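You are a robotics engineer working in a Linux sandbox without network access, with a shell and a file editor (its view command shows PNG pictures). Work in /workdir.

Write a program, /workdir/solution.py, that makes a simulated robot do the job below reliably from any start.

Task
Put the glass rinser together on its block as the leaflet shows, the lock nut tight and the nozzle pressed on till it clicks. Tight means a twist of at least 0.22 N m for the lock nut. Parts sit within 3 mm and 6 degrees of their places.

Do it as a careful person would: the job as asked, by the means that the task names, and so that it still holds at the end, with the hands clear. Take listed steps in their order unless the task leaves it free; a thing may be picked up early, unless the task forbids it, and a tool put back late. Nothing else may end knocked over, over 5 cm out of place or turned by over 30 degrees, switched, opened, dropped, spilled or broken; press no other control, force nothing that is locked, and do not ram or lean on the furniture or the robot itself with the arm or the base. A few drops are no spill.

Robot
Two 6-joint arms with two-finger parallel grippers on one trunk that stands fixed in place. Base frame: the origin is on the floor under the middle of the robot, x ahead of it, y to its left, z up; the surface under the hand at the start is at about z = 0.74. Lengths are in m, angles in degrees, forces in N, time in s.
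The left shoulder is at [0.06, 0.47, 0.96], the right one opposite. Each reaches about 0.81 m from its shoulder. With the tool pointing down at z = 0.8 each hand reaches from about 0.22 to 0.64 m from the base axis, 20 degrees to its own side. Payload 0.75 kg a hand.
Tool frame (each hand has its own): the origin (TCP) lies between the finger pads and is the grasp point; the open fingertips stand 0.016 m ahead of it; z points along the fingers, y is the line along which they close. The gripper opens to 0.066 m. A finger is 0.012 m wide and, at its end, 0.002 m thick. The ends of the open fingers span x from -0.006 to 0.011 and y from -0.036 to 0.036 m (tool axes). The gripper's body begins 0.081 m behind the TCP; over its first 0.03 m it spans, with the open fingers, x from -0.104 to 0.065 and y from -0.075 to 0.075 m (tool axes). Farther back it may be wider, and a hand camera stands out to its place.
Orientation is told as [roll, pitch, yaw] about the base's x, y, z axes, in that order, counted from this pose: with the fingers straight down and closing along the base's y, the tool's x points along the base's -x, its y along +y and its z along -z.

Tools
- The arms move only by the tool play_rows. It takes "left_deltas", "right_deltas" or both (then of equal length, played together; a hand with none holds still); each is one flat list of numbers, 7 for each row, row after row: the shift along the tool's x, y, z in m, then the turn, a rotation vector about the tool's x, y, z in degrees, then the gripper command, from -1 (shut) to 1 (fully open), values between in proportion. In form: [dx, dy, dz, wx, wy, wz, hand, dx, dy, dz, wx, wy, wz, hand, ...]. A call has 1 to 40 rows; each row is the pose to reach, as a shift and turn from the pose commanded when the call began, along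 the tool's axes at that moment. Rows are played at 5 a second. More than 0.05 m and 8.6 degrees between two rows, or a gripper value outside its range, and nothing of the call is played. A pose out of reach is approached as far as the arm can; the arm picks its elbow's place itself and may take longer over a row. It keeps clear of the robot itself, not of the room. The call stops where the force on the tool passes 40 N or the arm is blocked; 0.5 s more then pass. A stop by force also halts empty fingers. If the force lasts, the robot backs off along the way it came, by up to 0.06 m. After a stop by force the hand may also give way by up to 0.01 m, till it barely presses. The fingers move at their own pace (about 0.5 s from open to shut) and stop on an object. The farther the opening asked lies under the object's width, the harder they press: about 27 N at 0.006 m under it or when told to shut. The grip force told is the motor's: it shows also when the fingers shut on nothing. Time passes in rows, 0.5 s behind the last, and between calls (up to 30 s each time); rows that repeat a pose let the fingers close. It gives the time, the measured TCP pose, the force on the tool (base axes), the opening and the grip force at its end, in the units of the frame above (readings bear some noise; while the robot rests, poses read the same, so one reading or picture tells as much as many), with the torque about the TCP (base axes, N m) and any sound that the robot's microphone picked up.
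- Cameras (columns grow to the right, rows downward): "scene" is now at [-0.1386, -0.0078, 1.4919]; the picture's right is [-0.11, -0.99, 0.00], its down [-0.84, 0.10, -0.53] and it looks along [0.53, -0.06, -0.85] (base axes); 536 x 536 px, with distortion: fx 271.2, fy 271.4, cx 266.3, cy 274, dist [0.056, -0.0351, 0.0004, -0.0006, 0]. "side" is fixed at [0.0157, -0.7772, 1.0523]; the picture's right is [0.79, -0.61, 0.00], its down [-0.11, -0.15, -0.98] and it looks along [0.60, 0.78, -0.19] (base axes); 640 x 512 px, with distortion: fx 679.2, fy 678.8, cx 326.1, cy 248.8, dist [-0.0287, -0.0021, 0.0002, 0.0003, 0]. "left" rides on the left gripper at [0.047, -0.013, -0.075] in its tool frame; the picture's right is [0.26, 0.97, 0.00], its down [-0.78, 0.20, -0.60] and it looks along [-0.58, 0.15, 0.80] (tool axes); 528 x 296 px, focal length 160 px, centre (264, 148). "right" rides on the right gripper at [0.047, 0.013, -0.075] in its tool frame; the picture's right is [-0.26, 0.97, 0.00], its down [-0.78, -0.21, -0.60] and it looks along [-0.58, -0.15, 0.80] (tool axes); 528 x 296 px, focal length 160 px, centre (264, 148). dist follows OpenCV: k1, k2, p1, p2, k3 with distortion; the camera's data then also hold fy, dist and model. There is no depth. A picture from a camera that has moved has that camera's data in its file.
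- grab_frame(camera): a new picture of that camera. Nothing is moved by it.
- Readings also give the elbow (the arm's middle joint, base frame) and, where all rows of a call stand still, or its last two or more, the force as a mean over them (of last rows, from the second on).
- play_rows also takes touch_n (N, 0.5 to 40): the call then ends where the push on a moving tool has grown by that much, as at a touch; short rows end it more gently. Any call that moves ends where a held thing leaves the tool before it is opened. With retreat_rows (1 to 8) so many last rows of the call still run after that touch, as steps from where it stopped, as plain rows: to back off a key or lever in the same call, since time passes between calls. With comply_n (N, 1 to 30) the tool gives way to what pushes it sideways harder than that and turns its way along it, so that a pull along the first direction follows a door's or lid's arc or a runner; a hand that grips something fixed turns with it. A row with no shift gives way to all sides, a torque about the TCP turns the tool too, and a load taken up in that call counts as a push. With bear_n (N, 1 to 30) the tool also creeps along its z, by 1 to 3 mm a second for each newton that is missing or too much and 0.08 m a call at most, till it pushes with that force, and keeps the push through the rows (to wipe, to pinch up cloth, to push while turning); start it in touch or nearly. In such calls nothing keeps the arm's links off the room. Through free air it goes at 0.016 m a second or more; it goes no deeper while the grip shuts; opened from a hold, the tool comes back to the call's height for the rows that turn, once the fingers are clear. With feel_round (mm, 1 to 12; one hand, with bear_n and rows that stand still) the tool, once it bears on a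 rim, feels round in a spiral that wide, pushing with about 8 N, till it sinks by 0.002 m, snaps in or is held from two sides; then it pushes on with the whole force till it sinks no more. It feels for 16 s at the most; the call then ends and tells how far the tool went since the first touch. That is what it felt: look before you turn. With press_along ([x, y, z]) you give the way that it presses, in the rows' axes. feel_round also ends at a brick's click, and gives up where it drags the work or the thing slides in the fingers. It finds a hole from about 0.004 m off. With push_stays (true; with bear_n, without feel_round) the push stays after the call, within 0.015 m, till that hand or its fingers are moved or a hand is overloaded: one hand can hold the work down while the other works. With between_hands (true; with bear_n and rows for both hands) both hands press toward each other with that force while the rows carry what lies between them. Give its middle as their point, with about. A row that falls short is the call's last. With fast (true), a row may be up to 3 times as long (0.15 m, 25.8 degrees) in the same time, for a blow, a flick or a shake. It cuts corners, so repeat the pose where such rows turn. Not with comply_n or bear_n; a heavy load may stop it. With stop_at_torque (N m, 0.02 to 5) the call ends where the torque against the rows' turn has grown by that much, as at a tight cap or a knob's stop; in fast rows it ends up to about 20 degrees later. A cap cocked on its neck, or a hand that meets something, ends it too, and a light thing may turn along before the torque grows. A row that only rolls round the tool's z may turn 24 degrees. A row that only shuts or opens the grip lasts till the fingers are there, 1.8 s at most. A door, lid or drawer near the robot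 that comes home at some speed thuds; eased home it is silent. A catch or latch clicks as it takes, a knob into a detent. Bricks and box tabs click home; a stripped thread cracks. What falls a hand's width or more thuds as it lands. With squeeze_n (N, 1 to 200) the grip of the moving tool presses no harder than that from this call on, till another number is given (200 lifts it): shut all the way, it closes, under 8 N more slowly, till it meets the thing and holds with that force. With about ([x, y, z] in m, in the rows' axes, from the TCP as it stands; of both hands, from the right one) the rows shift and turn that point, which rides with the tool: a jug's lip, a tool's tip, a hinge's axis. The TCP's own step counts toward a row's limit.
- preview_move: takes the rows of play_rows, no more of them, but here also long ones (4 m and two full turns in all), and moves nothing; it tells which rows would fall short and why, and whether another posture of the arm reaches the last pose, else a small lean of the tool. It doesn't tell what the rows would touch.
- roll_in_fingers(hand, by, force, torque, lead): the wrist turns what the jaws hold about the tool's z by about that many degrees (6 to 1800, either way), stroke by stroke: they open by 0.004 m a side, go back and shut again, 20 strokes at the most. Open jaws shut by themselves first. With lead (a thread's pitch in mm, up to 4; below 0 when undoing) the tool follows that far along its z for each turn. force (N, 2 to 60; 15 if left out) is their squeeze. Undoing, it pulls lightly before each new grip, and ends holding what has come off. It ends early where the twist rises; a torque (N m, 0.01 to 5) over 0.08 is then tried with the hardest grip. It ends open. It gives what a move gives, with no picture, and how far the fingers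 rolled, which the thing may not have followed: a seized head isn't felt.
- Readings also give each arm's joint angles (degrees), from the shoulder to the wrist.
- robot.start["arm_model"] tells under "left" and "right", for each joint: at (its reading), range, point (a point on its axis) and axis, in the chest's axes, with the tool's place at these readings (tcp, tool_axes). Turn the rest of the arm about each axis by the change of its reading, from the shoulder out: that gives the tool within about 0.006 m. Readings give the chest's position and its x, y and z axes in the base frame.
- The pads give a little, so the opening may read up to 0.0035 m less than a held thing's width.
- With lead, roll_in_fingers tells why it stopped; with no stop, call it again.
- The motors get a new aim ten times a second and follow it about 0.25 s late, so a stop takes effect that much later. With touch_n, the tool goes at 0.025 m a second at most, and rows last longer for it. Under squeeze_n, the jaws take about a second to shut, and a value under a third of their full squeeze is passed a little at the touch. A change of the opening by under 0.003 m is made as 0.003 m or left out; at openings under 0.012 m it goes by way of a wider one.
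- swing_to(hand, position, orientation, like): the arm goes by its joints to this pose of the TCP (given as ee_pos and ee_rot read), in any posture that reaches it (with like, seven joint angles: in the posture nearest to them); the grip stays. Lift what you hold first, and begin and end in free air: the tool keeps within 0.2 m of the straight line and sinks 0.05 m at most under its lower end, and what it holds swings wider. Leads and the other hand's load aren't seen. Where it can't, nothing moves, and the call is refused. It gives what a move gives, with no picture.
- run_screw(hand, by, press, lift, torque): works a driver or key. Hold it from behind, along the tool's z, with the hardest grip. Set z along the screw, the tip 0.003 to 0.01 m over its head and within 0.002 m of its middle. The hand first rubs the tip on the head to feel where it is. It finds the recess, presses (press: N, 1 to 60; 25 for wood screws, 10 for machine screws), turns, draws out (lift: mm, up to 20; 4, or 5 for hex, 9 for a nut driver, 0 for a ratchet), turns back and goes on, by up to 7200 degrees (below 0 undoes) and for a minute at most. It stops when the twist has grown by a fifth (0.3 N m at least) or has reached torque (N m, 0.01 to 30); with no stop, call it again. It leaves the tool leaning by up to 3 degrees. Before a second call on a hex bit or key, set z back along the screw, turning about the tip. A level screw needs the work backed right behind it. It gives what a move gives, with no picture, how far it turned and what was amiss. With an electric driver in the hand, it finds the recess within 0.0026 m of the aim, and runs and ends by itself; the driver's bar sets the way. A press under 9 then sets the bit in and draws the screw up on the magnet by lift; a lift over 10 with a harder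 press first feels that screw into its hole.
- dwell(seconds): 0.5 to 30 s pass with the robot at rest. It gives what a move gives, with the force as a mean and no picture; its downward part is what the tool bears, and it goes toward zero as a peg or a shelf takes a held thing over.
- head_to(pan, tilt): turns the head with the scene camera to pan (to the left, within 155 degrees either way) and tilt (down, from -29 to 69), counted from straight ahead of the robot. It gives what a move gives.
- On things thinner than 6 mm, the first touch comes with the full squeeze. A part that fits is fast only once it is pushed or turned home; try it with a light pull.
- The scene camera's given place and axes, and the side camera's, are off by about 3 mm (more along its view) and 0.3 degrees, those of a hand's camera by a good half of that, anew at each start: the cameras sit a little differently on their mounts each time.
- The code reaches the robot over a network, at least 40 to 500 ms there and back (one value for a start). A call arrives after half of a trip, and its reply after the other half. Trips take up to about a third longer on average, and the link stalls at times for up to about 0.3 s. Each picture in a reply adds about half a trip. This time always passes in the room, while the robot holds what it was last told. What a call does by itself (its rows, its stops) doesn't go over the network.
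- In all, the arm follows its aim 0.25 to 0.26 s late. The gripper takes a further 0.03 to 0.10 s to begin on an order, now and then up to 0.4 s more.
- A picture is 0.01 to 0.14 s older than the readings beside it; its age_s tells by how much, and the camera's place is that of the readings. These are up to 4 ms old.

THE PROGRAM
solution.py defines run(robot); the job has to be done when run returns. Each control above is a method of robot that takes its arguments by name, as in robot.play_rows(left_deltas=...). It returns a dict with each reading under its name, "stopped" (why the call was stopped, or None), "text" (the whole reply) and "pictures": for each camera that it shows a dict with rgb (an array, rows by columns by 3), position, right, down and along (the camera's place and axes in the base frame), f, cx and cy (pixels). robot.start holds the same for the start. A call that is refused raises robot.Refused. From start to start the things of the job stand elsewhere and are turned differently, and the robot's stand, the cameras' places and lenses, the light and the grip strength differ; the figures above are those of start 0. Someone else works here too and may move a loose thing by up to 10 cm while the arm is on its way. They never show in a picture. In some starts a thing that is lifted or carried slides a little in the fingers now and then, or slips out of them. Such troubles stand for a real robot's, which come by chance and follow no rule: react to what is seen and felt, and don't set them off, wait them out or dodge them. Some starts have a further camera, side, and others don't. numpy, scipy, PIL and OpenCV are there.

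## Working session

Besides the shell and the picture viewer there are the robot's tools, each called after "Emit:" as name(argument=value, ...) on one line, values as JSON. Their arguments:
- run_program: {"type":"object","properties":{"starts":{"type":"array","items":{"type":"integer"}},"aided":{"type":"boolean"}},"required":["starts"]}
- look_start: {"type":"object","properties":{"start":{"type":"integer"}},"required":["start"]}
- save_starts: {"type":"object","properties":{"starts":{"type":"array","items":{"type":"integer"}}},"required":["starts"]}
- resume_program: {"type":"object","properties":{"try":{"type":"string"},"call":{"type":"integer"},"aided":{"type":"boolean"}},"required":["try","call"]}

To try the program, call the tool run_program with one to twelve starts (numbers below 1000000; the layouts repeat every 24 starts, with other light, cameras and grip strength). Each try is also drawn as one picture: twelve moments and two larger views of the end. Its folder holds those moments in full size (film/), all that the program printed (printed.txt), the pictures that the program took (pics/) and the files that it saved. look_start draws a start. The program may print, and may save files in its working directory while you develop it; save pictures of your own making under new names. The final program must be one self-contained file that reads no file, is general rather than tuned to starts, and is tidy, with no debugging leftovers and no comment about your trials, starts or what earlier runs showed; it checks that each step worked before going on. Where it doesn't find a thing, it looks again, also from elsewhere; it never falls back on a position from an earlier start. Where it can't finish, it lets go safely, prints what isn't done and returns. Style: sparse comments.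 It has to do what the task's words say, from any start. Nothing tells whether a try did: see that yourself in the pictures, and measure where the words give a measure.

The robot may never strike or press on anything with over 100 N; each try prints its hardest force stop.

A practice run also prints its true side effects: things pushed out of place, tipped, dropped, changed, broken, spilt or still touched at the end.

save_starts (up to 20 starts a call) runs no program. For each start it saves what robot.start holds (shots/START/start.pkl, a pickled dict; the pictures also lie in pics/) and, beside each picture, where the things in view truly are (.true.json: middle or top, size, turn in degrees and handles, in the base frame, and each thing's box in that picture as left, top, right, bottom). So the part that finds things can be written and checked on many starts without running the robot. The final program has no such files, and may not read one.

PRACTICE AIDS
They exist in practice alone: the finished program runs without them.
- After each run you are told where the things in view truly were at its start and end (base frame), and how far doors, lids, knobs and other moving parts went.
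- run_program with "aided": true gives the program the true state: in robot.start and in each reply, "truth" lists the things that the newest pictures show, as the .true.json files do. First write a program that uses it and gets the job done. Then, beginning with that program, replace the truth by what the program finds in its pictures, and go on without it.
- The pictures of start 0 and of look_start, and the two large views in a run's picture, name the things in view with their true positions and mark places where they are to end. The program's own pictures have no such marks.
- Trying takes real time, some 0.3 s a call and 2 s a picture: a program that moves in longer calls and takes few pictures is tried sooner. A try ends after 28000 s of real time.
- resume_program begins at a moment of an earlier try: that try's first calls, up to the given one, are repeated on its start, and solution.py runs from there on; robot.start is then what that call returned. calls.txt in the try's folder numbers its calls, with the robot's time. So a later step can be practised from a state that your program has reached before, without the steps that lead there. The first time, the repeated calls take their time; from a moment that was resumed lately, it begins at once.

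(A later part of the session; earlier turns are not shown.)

```bash
cd /workdir; cat src/vis.py src/shapes.py
```

```text
# ---------------------------------------------------------------- pictures
MM = 0.001
DEG = np.pi / 180
TABLE = 0.74
# Convex pieces of a finger: x, y beyond half the opening, z in the tool frame.
FINGER = [np.array(piece) * MM for piece in (
    [(-5.9, 0.2, 16.6), (7.7, 0.2, 16.6), (-5.9, 2.3, 16.6), (7.7, 2.3, 16.6), (17.3, 22.5, -30), (17.3, 4.7, -30),
     (-25, 6.4, -47), (-26, 6.8, -53), (20, 7, -55)],
    [(19, 7, -33), (19, 26, -31), (21, 36, -36), (21, 42, -50), (21, 42, -70), (21, 7, -70), (-26, 7, -53),
     (-26, 42, -50), (-45, 7, -75), (-45, 42, -75)])]
FINGER_EDGES = np.array([[(9.12, 5.14, 10), (17.24, 22.48, -30)], [(-3.84, 0.68, 11), (-24.68, 6.4, -47)],
                         [(-4, 0.19, 16.6), (6, 0.19, 16.6)]]) * MM


def both_fingers(points, width):
    points = points + [0, width / 2, 0]
    return [points, points * [1, -1, 1]]


def camera_pose(picture):
    axes = np.array([picture[k] for k in ('right', 'down', 'along')]).T
    return frame(Rotation.from_matrix(axes).as_matrix(), picture['position'])


def twist(v):
    return frame(rot(v[3:]), v[:3])


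def screws(T):
    """Screws (shift at the origin, turn) of the six motions along and about a frame's axes."""
    axes = T[:3, :3].T
    return np.block([[axes, np.zeros((3, 3))], [np.cross(T[:3, 3], axes), axes]])


def sample(image, uv, how=cv2.INTER_LINEAR):
    flat = np.asarray(uv, np.float32).reshape(-1, 2)
    padded = np.vstack([flat, np.zeros((1024 - len(flat) % 1024, 2), np.float32)])
    values = cv2.remap(image, padded.reshape(-1, 1024, 2), None, how)
    return values.reshape((-1,) + image.shape[2:])[:len(flat)].reshape(np.shape(uv)[:-1] + image.shape[2:])


class Unknown:
    """Numbers to be fitted, with the spread that is expected of them."""

    def __init__(self, spread):
        self.spread = np.maximum(np.array(spread, float), 1e-8)
        self.value = np.zeros(len(spread))


class Shape:
    """A turned solid, given in mm as levels of height, inner and outer radius, and further straight edges."""

    def __init__(self, levels=(), lines=(), sphere=None, faint=()):
        self.levels = np.array(levels, float).reshape(-1, 3) * MM
        self.lines = np.array(lines, float).reshape(-1, 2, 3) * MM
        self.sphere = None if sphere is None else np.array(sphere) * MM
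        self.faint = faint
        if len(levels):
            self.radius, self.height = self.levels[:, 2].max(), self.levels[-1, 0]

    def curves(self, eye):
        """Circles (centre, two radii as vectors) and straight lines that show as edges from this eye."""
        circles, lines = [], list(self.lines)
        for i, (z, *radii) in enumerate(self.levels):
            circles += [np.array([(0, 0, z), (r, 0, 0), (0, r, 0)]) for j, r in enumerate(radii)
                        if r > 0 and (i, j) not in self.faint]
        far, way = np.hypot(*eye[:2]) + 1e-9, np.arctan2(eye[1], eye[0])
        for i, ((z0, _, r0), (z1, _, r1)) in enumerate(zip(self.levels, self.levels[1:])):
            if z1 - z0 > 5 * MM and not {(i, 1), (i + 1, 1)} <= set(self.faint):
                cosine = (r0 + (r1 - r0) * (eye[2] - z0) / (z1 - z0)) / far
                for sign in (-1, 1):
                    out = rot_z(way + sign * np.arccos(np.clip(cosine, -1, 1)))[:, 0]
                    lines.append(np.array([r0 * out + z0 * UP, r1 * out + z1 * UP]))
        if self.sphere is not None:
            centre, r = self.sphere[0] * UP, self.sphere[1]
            sight, sine = unit(eye - centre), r / np.linalg.norm(eye - centre)
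            across = unit(np.cross(sight, [1e-4, 0, 1])) * r * np.sqrt(max(1 - sine ** 2, 0.01))
            circles.append(np.array([centre + sight * r * sine, across, np.cross(sight, across)]))
        return circles, lines

    def edges(self, eye, pitch):
        circles, lines = self.curves(eye)
        points, tangents = [], []
        for centre, a, b in circles:
            t = np.linspace(0, 2 * np.pi, int(np.clip(6.28 * np.linalg.norm(a) / pitch, 12, 100)), False)[:, None]
            points.append(centre + np.cos(t) * a + np.sin(t) * b)
            tangents.append(unit(np.cos(t) * b - np.sin(t) * a))
        for a, b in lines:
            count = int(np.clip(np.linalg.norm(np.cross(b - a, unit(eye - a))) / pitch, 1, 30))
            points.append(a + (np.arange(count)[:, None] + 0.5) / count * (b - a))
            tangents.append(np.tile(unit(b - a), (count, 1)))
        return np.vstack(points), np.vstack(tangents), np.repeat(np.arange(len(points)), [len(p) for p in points])

    def hides(self, points, eye, grow):
        """Which points have the solid, grown by that much, between them and the eye."""
        hidden, ray = np.zeros(len(points), bool), eye - points
        rise = np.where(abs(ray[:, 2]) < 1e-9, 1e-9, ray[:, 2])
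        nearest = -(points[:, :2] * ray[:, :2]).sum(1) / ((ray[:, :2] ** 2).sum(1) + 1e-12)
        for low, high in zip(self.levels, self.levels[1:]):
            if high[0] > low[0]:
                ends = np.array([[low[0] - grow], [high[0] + grow]])
                t0, t1 = np.clip(np.sort((ends - points[:, 2]) / rise, 0), 0, 1)
                at = points + np.array([t0, np.clip(nearest, t0, t1), t1])[..., None] * ray
                r, share = np.hypot(at[..., 0], at[..., 1]), np.clip((at[..., 2] - low[0]) / (high[0] - low[0]), 0, 1)
                inner, outer = (low[k] + share * (high[k] - low[k]) for k in (1, 2))
                hidden |= (t1 > t0) & (r < outer + grow).any(0) & (r > inner - grow).any(0)
        return hidden


class Thing:
    """A shape with a pose, counted from the base or from the tool of the hand that holds it."""

    def __init__(self, name, shape, pose=None, hand=None):
        self.name, self.shape, self.hand = name, shape, hand
        self.put(np.eye(4) if pose is None else pose)

    def put(self, pose, spread=np.zeros(6), about=None):
        """Expect it at this pose, give or take the spread along and about the axes of a frame."""
        self.about = frame(p=pose[:3, 3]) if about is None else about
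        self.rest, self.motion = inverse(self.about) @ pose, Unknown(spread)

    @property
    def pose(self):
        return self.about @ twist(self.motion.value) @ self.rest

    def carrier(self, view):
        return view.tool(self.hand) if self.hand else np.eye(4)

    def placed(self, view):
        return self.carrier(view) @ self.pose

    def freedoms(self, view):
        return [(self.motion, screws(self.carrier(view) @ self.about))]


class Linkage:
    """How an arm and its camera truly lie, against what the motors read."""

    def __init__(self, hand, mount):
        self.hand, self.told_mount, self.foot = hand, mount, frame(p=shoulder(hand))
        self.offsets = Unknown(np.array([1.5, 0.3, 0.4, 3.5, 2, 3.5]) * DEG)
        self.foot_error = Unknown([5 * MM, 5 * MM, 2 * MM, 0.3 * DEG, 0.3 * DEG, 0])
        self.mount_error = Unknown([1.2 * MM, 1.2 * MM, 2 * MM, 0.12 * DEG, 0.12 * DEG, 0.12 * DEG])

    @property
    def mount(self):
        return self.told_mount @ twist(self.mount_error.value)

    @property
    def base(self):
        return self.foot @ twist(self.foot_error.value) @ inverse(self.foot)

    def tool(self, q):
        return self.base @ forward(self.hand, q + self.offsets.value)

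    def readings(self, tool):
        return joints(self.hand, inverse(self.base) @ tool) - self.offsets.value

    def freedoms(self, q):
        _, points, axes = chain(self.hand, q + self.offsets.value)
        return [(self.foot_error, screws(self.foot)),
                (self.offsets, np.hstack([np.cross(apply(self.base, points), axes), axes]))]


class View:
    """A picture with the state of both arms: for each hand its linkage, joint readings and opening."""

    def __init__(self, camera, picture, arms, slack=(0.2 * MM, 0.08 * DEG)):
        self.name, self.arms = camera, arms
        self.focal = np.array([picture['f'], picture.get('fy', picture['f'])])
        self.centre = np.array([picture['cx'], picture['cy']]) - 0.5
        self.lens = np.array(picture.get('dist', np.zeros(5)), float)
        self.told = camera_pose(picture)
        self.slack = Unknown(np.repeat(slack, 3))
        self.rgb = np.asarray(picture['rgb'], np.float32)
        smooth = cv2.GaussianBlur(self.rgb, (0, 0), 0.6)
        self.slopes = [cv2.Scharr(smooth, -1, *d) / 32 for d in ((1, 0), (0, 1))]
        self.grain = max(0.35, float(np.median(np.linalg.norm(self.slopes[0][::2, ::2], axis=2))))
        self.clear = self.uncovered()

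    def tool(self, hand):
        linkage, q, _ = self.arms[hand]
        return linkage.tool(q) @ twist(self.slack.value * (hand == self.name))

    @property
    def camera(self):
        if self.name in self.arms:
            return self.tool(self.name) @ self.arms[self.name][0].mount
        return self.told @ twist(self.slack.value)

    def freedoms(self, thing):
        """The unknowns that move the thing against the camera, with their screws."""
        if self.name in self.arms:
            linkage, q, _ = self.arms[self.name]
            mine = [(linkage.mount_error, screws(self.camera))]
            if thing.hand != self.name:
                mine += linkage.freedoms(q) + [(self.slack, screws(self.tool(self.name)))]
        else:
            mine = [(self.slack, screws(self.camera))]
        return thing.freedoms(self) + [(unknown, -motion) for unknown, motion in mine]

    def pixels(self, seen):
        """Picture points of points in the camera's frame."""
        uv = np.clip(seen[..., :2] / np.maximum(seen[..., 2:], 1e-3), -30, 30)
        if self.lens.any():
            k1, k2, p1, p2, _ = self.lens
            r2 = np.minimum((uv ** 2).sum(-1, keepdims=True), 2.5)
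            uv = uv * (1 + k1 * r2 + k2 * r2 ** 2 + 2 * p1 * uv[..., 1:] + 2 * p2 * uv[..., :1]) + r2 * [p2, p1]
        return uv * self.focal + self.centre

    def project(self, points):
        return self.pixels(apply(inverse(self.camera), points))

    def on_plane(self, uv, z):
        uv = (np.asarray(uv, float) - self.centre) / self.focal
        if self.lens.any():
            uv = cv2.undistortPoints(uv.reshape(-1, 1, 2), np.eye(3), self.lens).reshape(uv.shape)
        C = self.camera
        rays = uv @ C[:3, :2].T + C[:3, 2]
        return C[:3, 3] + rays * (z - C[2, 3]) / np.minimum(rays[..., 2:], -1e-3)

    def hull(self, mask, points, value):
        corners = cv2.convexHull((self.project(points) * 8).round().astype(np.int32))
        cv2.fillConvexPoly(mask, corners, value, shift=3)

    def uncovered(self):
        mask = np.zeros(self.rgb.shape[:2], np.uint8)
        mask[1:-1, 1:-1] = 1
        for hand, (_, _, width) in self.arms.items():
            for piece in FINGER:
                for points in both_fingers(piece, width):
                    points = apply(self.tool(hand), points)
                    if hand == self.name or apply(inverse(self.camera), points)[:, 2].min() > 0.01:
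                        self.hull(mask, points, 0)
        return cv2.erode(mask, np.ones((5, 5), np.uint8))


class Sighting:
    """The edges of a thing that a view should show, and where the picture has them."""

    def __init__(self, view, thing, others=(), pitch=2.5):
        self.view, self.thing = view, thing
        C, P = view.camera, thing.placed(view)
        eye = apply(inverse(P), C[:3, 3])
        points, tangents, curve = thing.shape.edges(eye, pitch * np.linalg.norm(eye) / view.focal[0])
        world = apply(P, points)
        uv = view.project(world)
        facing = ~thing.shape.hides(points, eye, -0.15 * MM)
        if thing.name == 'fingers':
            shown = ((uv > 3) & (uv < np.array(view.clear.shape[::-1]) - 4)).all(1)
        else:
            shown = facing & (sample(view.clear, uv, cv2.INTER_NEAREST) > 0)
        for other in others:
            if other is not thing and len(other.shape.levels) and shown.any():
                back = inverse(other.placed(view))
                shown &= ~other.shape.hides(apply(back, world), apply(back, C[:3, 3]), -0.1 * MM)
        self.share = shown.sum() / max(facing.sum(), 1)
        self.points, self.curve, self.uv = points[shown], curve[shown], uv[shown]
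        along = unit(view.project(apply(P, self.points + 1e-4 * tangents[shown])) - self.uv)
        self.normal = along[:, ::-1] * [1, -1]

    def slopes(self, uv, how=cv2.INTER_LINEAR):
        """The colour's change across the edges at these points (edge, try, 2), in units of the grain."""
        return sum(sample(self.view.slopes[k], uv, how) * self.normal[:, None, k:k + 1] for k in (0, 1)) / self.view.grain

    def match(self, reach):
        steps = np.arange(-np.ceil(reach) - 0.5, np.ceil(reach) + 0.6, 0.5)
        uv = self.uv[:, None] + steps[:, None] * self.normal[:, None]
        strength = np.linalg.norm(self.slopes(uv, cv2.INTER_CUBIC), axis=2)
        before, at, after = strength[:, :-2], strength[:, 1:-1], strength[:, 2:]
        merit = ((at >= before) & (at > after) & (at > 4)) * np.sqrt(at) * np.exp(-(steps[1:-1] / reach) ** 2)
        best = np.arange(len(at)), merit.argmax(1)
        before, at, after = before[best], at[best], after[best]
        self.miss = steps[1:-1][best[1]] + 0.25 * (before - after) / np.minimum(before - 2 * at + after, -1e-6)
        self.weight = (merit[best] > 0) * at ** 2 / (at ** 2 + 12 ** 2)
        self.miss[self.weight == 0] = 0
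        self.found = self.uv + self.miss[:, None] * self.normal

    def linear(self):
        """How far each edge lies beyond where it was found, and how a screw changes that."""
        C, world = self.view.camera, apply(self.thing.placed(self.view), self.points)
        seen = apply(inverse(C), world)
        across = self.normal * self.view.focal / seen[:, 2:]
        slope = np.c_[across, -(across * seen[:, :2]).sum(1) / seen[:, 2]] @ C[:3, :3].T
        return ((self.view.pixels(seen) - self.found) * self.normal).sum(1), np.c_[slope, np.cross(world, slope)]

    def agreement(self):
        """The share of the expected edges that the picture bears out."""
        self.match(1.5)
        return float(np.mean((self.weight > 0) & (abs(self.miss) < 0.8))) if len(self.uv) > 5 else 0.0


def adjust(pairs, unknowns, reaches, others=()):
    """Fit the unknowns so that the things' edges fall on those of the views. Gives their covariance."""
    ends = np.cumsum([len(u.value) for u in unknowns])
    slots = {u: np.arange(end - len(u.value), end) for u, end in zip(unknowns, ends)}
    spread = np.concatenate([u.spread for u in unknowns])
    for reach in reaches:
        sightings = [Sighting(view, thing, others) for view, thing in pairs]
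        sightings = [s for s in sightings if len(s.uv) > 3]
        for s in sightings:
            s.match(reach)
        for _ in range(3):
            normal, pull = np.eye(len(spread)), np.concatenate([u.value for u in unknowns]) / spread
            for s in sightings:
                moving = [(slots[u], motion) for u, motion in s.view.freedoms(s.thing) if u in slots]
                if moving:
                    at = np.concatenate([slot for slot, _ in moving])
                    miss, slope = s.linear()
                    J = slope @ np.vstack([motion for _, motion in moving]).T * spread[at]
                    weight = s.weight / (1 + (miss / (0.4 * reach)) ** 2) ** 2 / (0.3 * reach) ** 2
                    normal[np.ix_(at, at)] += J.T @ (J * weight[:, None])
                    pull[at] += J.T @ (weight * miss)
            step = np.linalg.solve(normal, pull) * spread
            for u, at in slots.items():
                u.value = u.value - step[at]
    return np.linalg.inv(normal) * np.outer(spread, spread)


def fingers_of(view):
    lines = np.concatenate(both_fingers(FINGER_EDGES, view.arms[view.name][2])) / MM
    return Thing('fingers', Shape(lines=lines), hand=view.name)


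def sweep(thing, views, moves, others=()):
    """How strong the edges would be if the thing were moved by each of these small steps (in its own freedoms)."""
    total, count = np.zeros(len(moves)), 10
    for view in views:
        s = Sighting(view, thing, others, pitch=3.5)
        if len(s.uv) > 3:
            motion = moves @ thing.freedoms(view)[0][1]
            world = apply(thing.placed(view), s.points)[:, None]
            uv = view.project(world + motion[:, :3] + np.cross(motion[:, 3:], world))
            strength = np.linalg.norm(s.slopes(uv), axis=2) * sample(view.clear, uv, cv2.INTER_NEAREST)
            total, count = total + (strength / (strength + 12)).sum(0), count + len(uv)
    return total / count


def grid(*spans):
    """All combinations of steps; each span is (half width, step), or 0 for none."""
    axes = [np.arange(-round(s[0] / s[1]), round(s[0] / s[1]) + 1) * s[1] if s else [0.0] for s in spans]
    return np.stack(np.meshgrid(*axes, indexing='ij'), -1).reshape(-1, len(spans))

# ---------------------------------------------------------------- the parts


def polygon(corners, z):
    return [[(*a, z), (*b, z)] for a, b in zip(corners, np.roll(corners, -1, 0))]


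def hexagon(flats):
    return [flats / np.sqrt(3) * rot_z((k + 0.5) * np.pi / 3)[:2, 0] for k in range(6)]


def tray_rim(x, y, z, corner=20):
    return ([[(s * x, corner - y, z), (s * x, y - corner, z)] for s in (-1, 1)] +
            [[(corner - x, s * y, z), (x - corner, s * y, z)] for s in (-1, 1)])


def star_pads(near, far, half, z):
    edges = [[(near, half, z), (far, half, z)], [(near, -half, z), (far, -half, z)], [(far, -half, z), (far, half, z)]]
    return np.concatenate([np.array(edges) @ rot_z(k * 0.4 * np.pi).T for k in range(5)])


class Tray(Shape):
    def curves(self, eye):
        """Each side shows its foot from outside and its lip from inside."""
        outside = [(eye - lip[0]) @ unit(lip.mean(0) * [1, 1, 0]) > 0.1 * eye[2] for lip in self.lines[:4]]
        return [], [self.lines[i + 4 * int(out)] for i, out in enumerate(outside)]


def ring(inner, outer, height, **more):
    return Shape([(0, inner, outer), (height, inner, outer)], **more)


TRAY = Tray(lines=tray_rim(132.6, 122.6, 11.6) + tray_rim(132.7, 122.7, 0.4))
SHAPES = {
    'block': Shape([(2, 0, 59.7), (39, 0, 59.7)], polygon(hexagon(30), 39.7)),
    'body': Shape([(0, 0, 13.8), (26.4, 0, 13.8), (26.4, 0, 20), (29.5, 0, 20), (29.5, 7.8, 12.4), (47.5, 7.8, 12.4),
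                   (50, 7.8, 11.35)], polygon(hexagon(28), 0) + [[(*c, 0), (*c, 26.4)] for c in hexagon(28)],
                  faint=[(0, 1), (1, 1), (4, 0), (5, 0), (5, 1)]),
    'ball': Shape([(0, 0, 2), (3, 0, 5), (9, 0, 5), (12, 0, 2)], sphere=(6, 5.8), faint=[(k, 1) for k in range(4)]),
    'spring': ring(4.5, 6, 18),
    'plunger': Shape([(0, 0, 6.9), (36, 0, 6.9), (36, 0, 4.5), (52.7, 0, 4.5), (54, 0, 3.5)]),
    'seal': ring(13, 24.8, 4),
    'dish': Shape([(0, 13, 63.6), (4, 13, 63.6), (4, 60.8, 63.6), (20, 60.8, 63.6)], faint=[(1, 1), (2, 1)]),
    'washer': ring(12.85, 19.8, 3),
    'nut': ring(12.66, 18.65, 12),
    'boot': ring(7.2, 13.4, 16),
    'star': ring(4.8, 11.8, 8, lines=star_pads(16, 47.5, 3, 7), faint=[(0, 0), (0, 1)]),
    'nozzle': Shape([(0, 0, 8.4), (14.5, 0, 8.4)], sphere=(14.5, 8.4), faint=[(1, 1)])}
```

```bash
cd /workdir; cat src/arm.py src/devlog.py
```

```text
# ---------------------------------------------------------------- arms
SAG = np.array([0, 2.55, 2.1, 3, 3, 0]) * DEG
FRICTION = np.array([0.3, 0.25, 0.25, 0.05, 0.1, 0.2]) * DEG
LOAD_FRICTION = np.array([0, 1.0, 0.8, 0, 0, 0]) * DEG
STIFFNESS = np.array([90, 265, 227, 40, 37, 20])
OPEN = 0.066


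def between(start, goal, shares):
    turn, shift = rotvec(goal[:3, :3] @ start[:3, :3].T), goal[:3, 3] - start[:3, 3]
    return [frame(rot(turn * s) @ start[:3, :3], start[:3, 3] + shift * s) for s in shares]


def steps(start, goal, length, angle):
    step = inverse(start) @ goal
    return int(np.ceil(max(np.linalg.norm(step[:3, 3]) / length, np.linalg.norm(rotvec(step[:3, :3])) / angle, 1e-6)))


def eased(start, goal, speed):
    t = np.linspace(0, 1, max(steps(start, goal, speed * 0.2 / 1.5, 7 * DEG / 1.5), 2) + 1)[1:]
    return between(start, goal, 3 * t ** 2 - 2 * t ** 3)


class Arm:
    """Brings a soft arm to true poses, by aiming ahead of its sag and friction."""

    def __init__(self, robot, hand):
        self.robot, self.hand, self.reply = robot, hand, robot.start
        picture = robot.start['pictures'][hand]
        self.linkage = Linkage(hand, inverse(read_pose(robot.start, hand)) @ camera_pose(picture))
        self.aim, self.goal, self.opening = self.q, self.q, OPEN
        self.trim, self.way, self.borne = np.zeros(3), np.zeros(6), np.zeros(6)

    @property
    def q(self):
        return joints(self.hand, read_pose(self.reply, self.hand))

    @property
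    def pose(self):
        return self.linkage.tool(self.q)

    @property
    def target(self):
        return self.linkage.tool(self.goal)

    @property
    def width(self):
        return self.reply[self.hand + '_grip_width']

    def lead(self, q, push=0.0):
        """How far the aim has to lie ahead of the joints, for them to go on turning and to push down by that much."""
        tool, points, axes = chain(self.hand, q)
        lever = np.cross(axes, points[3] + 0.1 * tool[:3, 2] - points)[:, 2]
        return (SAG * lever + self.way * (FRICTION + LOAD_FRICTION * abs(lever)) - self.borne -
                push * np.cross(axes, tool[:3, 3] - points)[:, 2] / STIFFNESS)

    def command(self, control, **arguments):
        self.reply = getattr(self.robot, control)(**arguments)
        if self.reply['stopped']:
            self.aim, self.goal, self.way = self.q, self.q, np.zeros(6)
            self.borne = self.borne + self.lead(self.q)
        return self.reply

    def play(self, aims, turn=8.3 * DEG, **options):
        start = last = forward(self.hand, self.aim)
        poses = []
        for T in [forward(self.hand, aim) for aim in aims]:
            poses += between(last, T, np.linspace(0, 1, steps(last, T, 0.048, turn) + 1)[1:])
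            last = T
        for first in range(0, len(poses), 40):
            rows = []
            for T in poses[first:first + 40]:
                step = inverse(start) @ T
                rows += [*step[:3, 3], *np.degrees(rotvec(step[:3, :3])), 2 * self.opening / OPEN - 1]
            if self.command('play_rows', **{self.hand + '_deltas': [float(v) for v in rows]}, **options)['stopped']:
                return
            start = T
        self.aim = aims[-1]

    def follow(self, poses, pushes=0.0, rest=1, **options):
        last, aims = self.goal, []
        for T, push in zip(poses, np.broadcast_to(pushes, len(poses))):
            self.goal = self.linkage.readings(T)
            turning = abs(self.goal - last) > 0.02 * DEG
            self.way, last = np.where(turning, np.sign(self.goal - last), self.way), np.where(turning, self.goal, last)
            q = self.linkage.readings(shifted(T, rot_z(self.goal[0]) @ self.trim))
            aims.append(q + self.lead(q, push))
        self.robot.note.update(goal=self.goal, way=self.way, aim=aims[-1], hand=self.hand, trim=self.trim)  # dev
        self.play(aims + aims[-1:] * rest, **options)

    def move(self, *goals, speed=0.2, **options):
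        self.follow(sum((eased(a, b, speed) for a, b in zip((self.target,) + goals, goals)), []), **options)

    def miss(self, point):
        return apply(self.pose, point) - apply(self.target, point)

    def settle(self, goal, point, within, hop, tries=6):
        """Come down on the goal again and again, till this point of the tool lands close enough to its place."""
        aside = rot_z(self.goal[0])[:, 1] * 0.3 * MM
        for _ in range(tries):
            self.move(shifted(goal, hop + aside), goal, speed=0.03)
            miss = self.miss(point)
            self.trim = np.clip(self.trim - 0.5 * np.clip(miss @ rot_z(self.goal[0]), -3 * MM, 3 * MM), -6 * MM, 6 * MM)
            say('    settle', miss @ rot_z(self.goal[0]) / MM, 'trim', self.trim / MM)  # dev
            if np.linalg.norm(miss * [1, 1, 0.4]) < within:
                break

    def press(self, *forces):
        """Bear down with one force after the other, from the height that the tool has reached."""
        here = shifted(self.target, UP * self.miss(np.zeros(3)))
        self.goal = self.linkage.readings(shifted(here, UP * 5 * MM))
        self.follow([here] * len(forces), forces)

    def swing(self, goal):
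        self.goal, self.way = self.linkage.readings(goal), np.zeros(6)
        self.borne, self.trim = np.zeros(6), np.zeros(3)
        self.aim = self.goal + self.lead(self.goal)
        T = forward(self.hand, self.aim)
        angles = Rotation.from_matrix(T[:3, :3] @ DOWN_POSE).as_euler('xyz', degrees=True)
        self.command('swing_to', hand=self.hand, position=T[:3, 3].tolist(), orientation=angles.tolist())

    def roll(self, by, rate, **options):
        rows = [[0, 0, 0, 0, 0, float(a / DEG), 2 * self.opening / OPEN - 1]
                for a in np.linspace(0, by, int(np.ceil(abs(by) / (0.2 * rate))) + 1)[1:]]
        self.aim, self.goal = self.aim + np.eye(6)[5] * by, self.goal + np.eye(6)[5] * by
        self.command('play_rows', **{self.hand + '_deltas': sum(rows, [])}, **options)

    def grip(self, opening, **options):
        self.opening = opening
        self.play([self.aim] * 2, **options)

import pickle, time, base64, traceback
STATE = None
LINES = []
def say(*a):
    LINES.append(' '.join(np.array2string(np.asarray(x, float), precision=1, suppress_small=True, max_line_width=200) if isinstance(x, np.ndarray) else '%.4g' % x if isinstance(x, float) else str(x) for x in a))
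def fmt(T): return '%s tilt %s' % ((T[:3, 3] * 1e3).round(1), np.degrees(np.arcsin(np.clip(T[:2, 2], -1, 1))).round(1))
NAMES={'holding block':'block','valve body':'body','valve ball':'ball','valve spring':'spring','plunger':'plunger','rubber seal':'seal','drip dish':'dish','fibre washer':'washer','lock nut':'nut','rubber boot':'boot','press star':'star','spray nozzle':'nozzle'}
TRUTH = {}
def tpose(n):
    t=TRUTH[n]; return frame(rot_z(np.radians(t['yaw']+90*(n[:4]=='tray'))),[*t['centre'][:2],t['foot_top_z'][0]])
def tr(n):
    t=TRUTH.get(n); return '<%s %s %s t%s y%s>'%(n,[round(v*1e3) for v in t['centre']],[round(v*1e3) for v in t['foot_top_z']],t['tilt'],t['yaw']) if t else ''
class Logged:
    def __init__(s, robot):
        s.r = robot; s.start = robot.start; s.Refused = robot.Refused; s.log = [('start', {}, s.strip(robot.start), {})]; s.note = {}; s.t0 = time.time(); s.states = {}
    def strip(s, r):
        for t in r.get('truth',[]):
            n='tray'+'LR'[t['centre'][1]<0] if t['name']=='parts tray' else NAMES.get(t['name'])
            if n: TRUTH[n]=t
        d = {k: v for k, v in r.items() if k not in ('pictures',)}
        d['pictures'] = {c: {k: v for k, v in p.items() if k != 'rgb'} for c, p in r.get('pictures', {}).items()}
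        return d
    def __getattr__(s, n):
        f = getattr(s.r, n)
        def g(**k):
            r = f(**k); s.note['wall'] = time.time() - s.t0; s.log.append((n, k, s.strip(r), dict(s.note)))
            for l in r.get('text', '').split('\n'):
                if not l.startswith(('left_', 'right_', 'left j', 'right j', 'chest', 'head', 'time', 'taken', 'stops so')) and l: say('   !', len(s.log) - 1, l)
            return r
        return g
    def save(s):
        pickle.dump(s.log, open('log.pkl', 'wb')); pickle.dump(s.states, open('states.pkl', 'wb')); open('dev.txt', 'w').write('\n'.join(LINES) + '\nwall %d sim %s\n' % (time.time() - s.t0, [e[2]['time_s'] for e in s.log if 'time_s' in e[2]][-1]))
```

```bash
cd /workdir; cat src/exp8.py
```

```text
TIP=np.array([0.001,0,0.0166]); STATION=np.array([0.335,0.01,TABLE]); SAFE=0.90
GRIP=dict(body=(25,33,25),ball=(12,2,8),spring=(12,8,6),plunger=(9,40,15),seal=(50,-3,5),washer=(40,-3,10),nut=(38,3,20),boot=(27,5,6),dish=(3,6,27),star=(7,-3,27),nozzle=(17,3,27))
def run(robot):
    robot = Logged(robot)
    try: Job(robot).go()
    except Exception: say(traceback.format_exc())
    finally: robot.save()
class Job:
    def __init__(s,robot):
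        s.robot=robot; s.T={}
        if STATE:
            s.arms={}
            for h,d in STATE['arms'].items():
                a=s.arms[h]=Arm.__new__(Arm); a.borne=np.zeros(6); a.__dict__.update(d['d']); a.robot=robot; a.linkage=l=Linkage(h,d['m']); l.offsets.value,l.foot_error.value,l.mount_error.value=d['v']
            for n,(P,h) in STATE['things'].items(): s.T[n]=Thing(n,SHAPES.get(n,TRAY),P,h)
        else:
            s.arms={h:Arm(robot,h) for h in SIDE}; s.learn()
    def keep(s,tag):
        s.robot.states[tag]=pickle.dumps(dict(call=len(s.robot.log)-1,tag=tag,things={n:(t.pose,t.hand) for n,t in s.T.items()},arms={h:dict(d={k:v for k,v in a.__dict__.items() if k not in('robot','linkage')},m=a.linkage.told_mount,v=[a.linkage.offsets.value,a.linkage.foot_error.value,a.linkage.mount_error.value]) for h,a in s.arms.items()})); say('STATE',tag,len(s.robot.log)-1)
    def learn(s):
        for n in TRUTH:
            if n not in s.T: s.T[n]=Thing(n,SHAPES.get(n,TRAY)); s.T[n].put(tpose(n),[.5*MM,.5*MM,0,0,0,.5*DEG])
    def view(s,c,p): return View(c,p,{h:(a.linkage,a.q,a.width) for h,a in s.arms.items()})
    def look(s,c):
        r=s.robot.grab_frame(camera=c); s.learn(); return s.view(c,r['pictures'][c])
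    @property
    def all(s): return list(s.T.values())
    def at(s,h,tip,dyaw=0,lean=0):
        while True:
            T=tool_pose(tip,bearing(h,tip),lean*DEG)@frame(rot_z(-dyaw*DEG))@frame(p=-TIP)
            if stretch(h,T)<0.585 or lean>70: return T
            lean+=1
    def above(s,a,T,z=SAFE):
        T=shifted(T,[0,0,max(0,z-T[2,3])]); b=bearing(a.hand,T[:3,3])
        while stretch(a.hand,T)>0.592: T=shifted(T,-rot_z(b)[:,0]*.002)
        return T
    def goto(s,a,T):
        if np.linalg.norm((T-a.pose)[:2,3])>.06: a.move(s.above(a,a.target),s.above(a,T),T)
        else: a.move(T,speed=.12)
    def calibrate(s):
        V=[s.view(h,s.robot.start['pictures'][h]) for h in SIDE]; yb=s.T['block'].pose[1,3]
        for h,a in s.arms.items(): a.swing(s.at(h,[.35,.35*SIDE[h],.93])); V.append(s.look(h))
        for h,a in s.arms.items():
            for p,dy,le in (([.45,yb+.2*SIDE[h],.87],30*SIDE[h],10),([.4,yb+.08*SIDE[h],.86],0,0),([.33,.02*SIDE[h],.86],50*SIDE[h],0)):
                a.move(s.at(h,p,dy,le)); V.append(s.look(h))
            a.move(s.at(h,[.35,.3*SIDE[h],.9]))
            vs=[v for v in V if v.name==h]; l=a.linkage
            adjust([(v,fingers_of(v)) for v in vs],[l.mount_error],(14,10,7,5,3,2,1.2))
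            for v in vs: v.clear=v.uncovered()
            adjust([(v,s.T[n]) for v in vs for n in ('trayL','trayR','block')],[l.offsets,l.foot_error],(24,24,16,16,12,8,6,4),s.all)
        big=[s.T[n] for n in ('trayL','trayR','block','seal','washer','nut','dish','body','boot')]
        adjust([(v,t) for v in V for t in big],[u for a in s.arms.values() for u in (a.linkage.offsets,a.linkage.foot_error)]+[t.motion for t in big],(6,4,3,2,1.5,1.2),s.all)
        for h,a in s.arms.items(): say(h,np.degrees(a.linkage.offsets.value),a.linkage.foot_error.value*1e3)
    def locate(s,t,V,span=4*MM,z=.4*MM,tilt=0):
        sp=[3*MM,3*MM,z,tilt,tilt,3*DEG*(t.name in('block','body','star'))]; t.put(t.pose,sp)
        g=grid((span,.5*MM),(span,.5*MM),0,0,0,0); t.motion.value=g[sweep(t,V,g,s.all).argmax()]; t.put(t.pose,sp)
        adjust([(v,t) for v in V],[t.motion],(2,1.5,1.2),s.all)
        say('  located',t.name,fmt(t.pose),[round(Sighting(v,t,s.all).agreement(),2) for v in V],tr(t.name))
    def inhand(s,a,t):
        v=s.look(a.hand); sp=[2*MM,.4*MM,1.*MM,(4 if t.name=='dish' else 1)*DEG,5*DEG,2*DEG*(t.name in('body','star','dish'))]; ab=frame(p=TIP-[0,0,.003]); t.put(t.pose,sp,ab)
        g=grid((3*MM,.5*MM),0,(2*MM,1*MM),(8*DEG,.5*DEG) if t.name=='dish' else 0,(10*DEG,1*DEG) if t.name=='star' else 0,0); t.motion.value=g[sweep(t,[v],g,s.all).argmax()]
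        adjust([(v,t)],[t.motion],(3,2,1.5,1.2),s.all)
        say('  in hand',t.name,t.motion.value*np.r_[[1e3]*3,[57.3]*3],round(Sighting(v,t,s.all).agreement(),2),fmt(t.placed(v)),tr(t.name)); return v
    def drag(s):
        a=s.arms['left']; b=s.T['block']; p=b.pose[:3,3]
        a.opening=.010; T=s.at('left',p+[0,0,.03]); s.goto(a,shifted(T,[0,0,.03])); a.move(T,speed=.05)
        for q in ([STATION[0]-.005,p[1],TABLE],STATION-[0,.015,0]):
            a.move(s.at('left',np.array(q)+[0,0,.03]),speed=.08)
        a.goal=a.q; a.move(a.pose); a.move(shifted(a.pose,[0,0,.05])); a.grip(OPEN); V=[s.look('left')]; a.move(a.pose@frame(p=[-.035,0,0])); V.append(s.look('left')); b.put(tpose('block')); s.locate(b,V)
    def grasp(s,a,t):
        w,z,f=GRIP[t.name]; p=t.pose[:3,3]+UP*z*MM; b=bearing(a.hand,p); dy=0
        if t.name=='dish': p=p+rot_z(b)[:,1]*-.0622; dy=(b-bearing(a.hand,p))/DEG
        if t.name in('seal','washer'): dy=-b/DEG
        if t.name=='star':
            y=b+wrap(np.arctan2(t.pose[1,0],t.pose[0,0])-b,.4*np.pi); p=p+rot_z(y)[:,0]*.023; dy=(y-bearing(a.hand,p))/DEG
        T=s.at(a.hand,p,dy); return shifted(T,UP*max(0,6.5*MM*np.hypot(*T[:2,2])-1*MM)*(0<z<7))
    def pick(s,a,t):
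        w,z,f=GRIP[t.name]; a.opening=OPEN; T=s.grasp(a,t); s.goto(a,T@frame(p=[-.025,0,-.045])); V=[s.look(a.hand)]; t.put(tpose(t.name))
        T=s.grasp(a,t); s.goto(a,T@frame(p=[0,0,-.03])); V.append(s.look(a.hand)); s.locate(t,V,2*MM)
        T=s.grasp(a,t); a.grip(min(OPEN,(w+12)*MM)); a.settle(T,TIP,1*MM,UP*.008)
        a.grip(0,squeeze_n=f); P=inverse(a.pose)@t.pose
        say('  grip lean',round(np.degrees(np.arccos(-T[2,2]))),'w',a.width,a.reply[a.hand+'_finger_force'],'in tool',P[:3,3]*1e3)
        if t.name!='dish': P[1,3]=0
        t.hand=a.hand; t.put(P); a.move(s.above(a,T,T[2,3]+.03),speed=.05); s.inhand(a,t)
    def carry_pose(s,a,t,p,yaw=None):
        H=t.pose; ax=H[:3,2]; y=unit(np.array([0,1.,0])-ax*ax[1]); F=frame(np.array([np.cross(y,ax),y,ax]).T,H[:3,3]); b=bearing(a.hand,p)
        if t.name=='star': b-=60*DEG
        if yaw is not None:
            D=inverse(F)@H; b+=wrap(yaw-np.arctan2(D[1,0],D[0,0])-b,np.pi/3)
        return frame(rot_z(b),p)@inverse(F)
    def survey(s,a,names):
        V=[]; a.opening=OPEN; top=s.T['block'].pose[:3,3]*[1,1,0]+UP*(.865 if 'plunger' in names else .83)
        for x in (-.035,.0): s.goto(a,s.at(a.hand,top)@frame(p=[x,0,0])); V.append(s.look(a.hand))
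        for n in names: s.locate(s.T[n],V,2*MM,tilt=2*DEG*(n=='plunger'))
    def place(s,a,t,base,top,depth):
        base=s.T[base]; tgt=lambda:apply(base.pose,UP*top*MM); yaw=lambda:np.arctan2(base.pose[1,0],base.pose[0,0]) if t.name=='body' else None
        at=lambda dz:s.carry_pose(a,t,tgt()+UP*dz*MM,yaw()); rel=lambda:(apply(a.pose,t.pose[:3,3])-tgt())*1e3
        a.move(s.above(a,a.target),s.above(a,at(0))); s.inhand(a,t)
        a.move(s.above(a,at(0)),at(10),speed=.08); s.inhand(a,t); s.keep(t.name+'_over')
        a.settle(at(2.5),t.pose[:3,3],.5*MM,UP*.008); s.look('side')
        for dz in [d for d in (-4,) if d>-depth]+[-depth]:
            a.move(at(dz),speed=.025); say('  down',dz,rel(),a.reply[a.hand+'_contact_force']); s.inhand(a,t); s.look('side')
            if rel()[2]>dz+3: break
    def release(s,a,t,seat):
        P=a.pose@t.pose; a.grip(min(OPEN,a.width+.010)); t.hand=None
        a.move(s.above(a,a.target,.885),speed=.06); s.look(a.hand); s.look('side'); say('  released',tr(t.name),tr('body'))
        t.put(tpose(t.name))
    def go(s):
        L,R=s.arms.values(); last=L
        plan=((L,'body','block',40,10),(L,'ball','body',50,0),(L,'spring','body',50,5),(L,'plunger','body',50,14),(L,'seal','body',50,16),(R,'dish','body',50,12),(L,'washer','body',50,6),(L,'nut','body',50,3))
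        s.calibrate(); s.drag()
        for a,n,base,top,depth in plan:
            say(n,len(s.robot.log)); s.robot.note['tag']=n; s.keep(n)
            if a is not last: s.goto(last,s.at(last.hand,[.35,.3*SIDE[last.hand],.9])); last=a
            if n!='body': s.survey(a,['block','body']+['plunger']*(n not in('ball','spring','plunger')))
            t=s.T[n]; s.pick(a,t); s.place(a,t,base,top,depth); s.release(a,t,.76)
        s.survey(a,['block','nut','plunger']); s.keep('screw')
```

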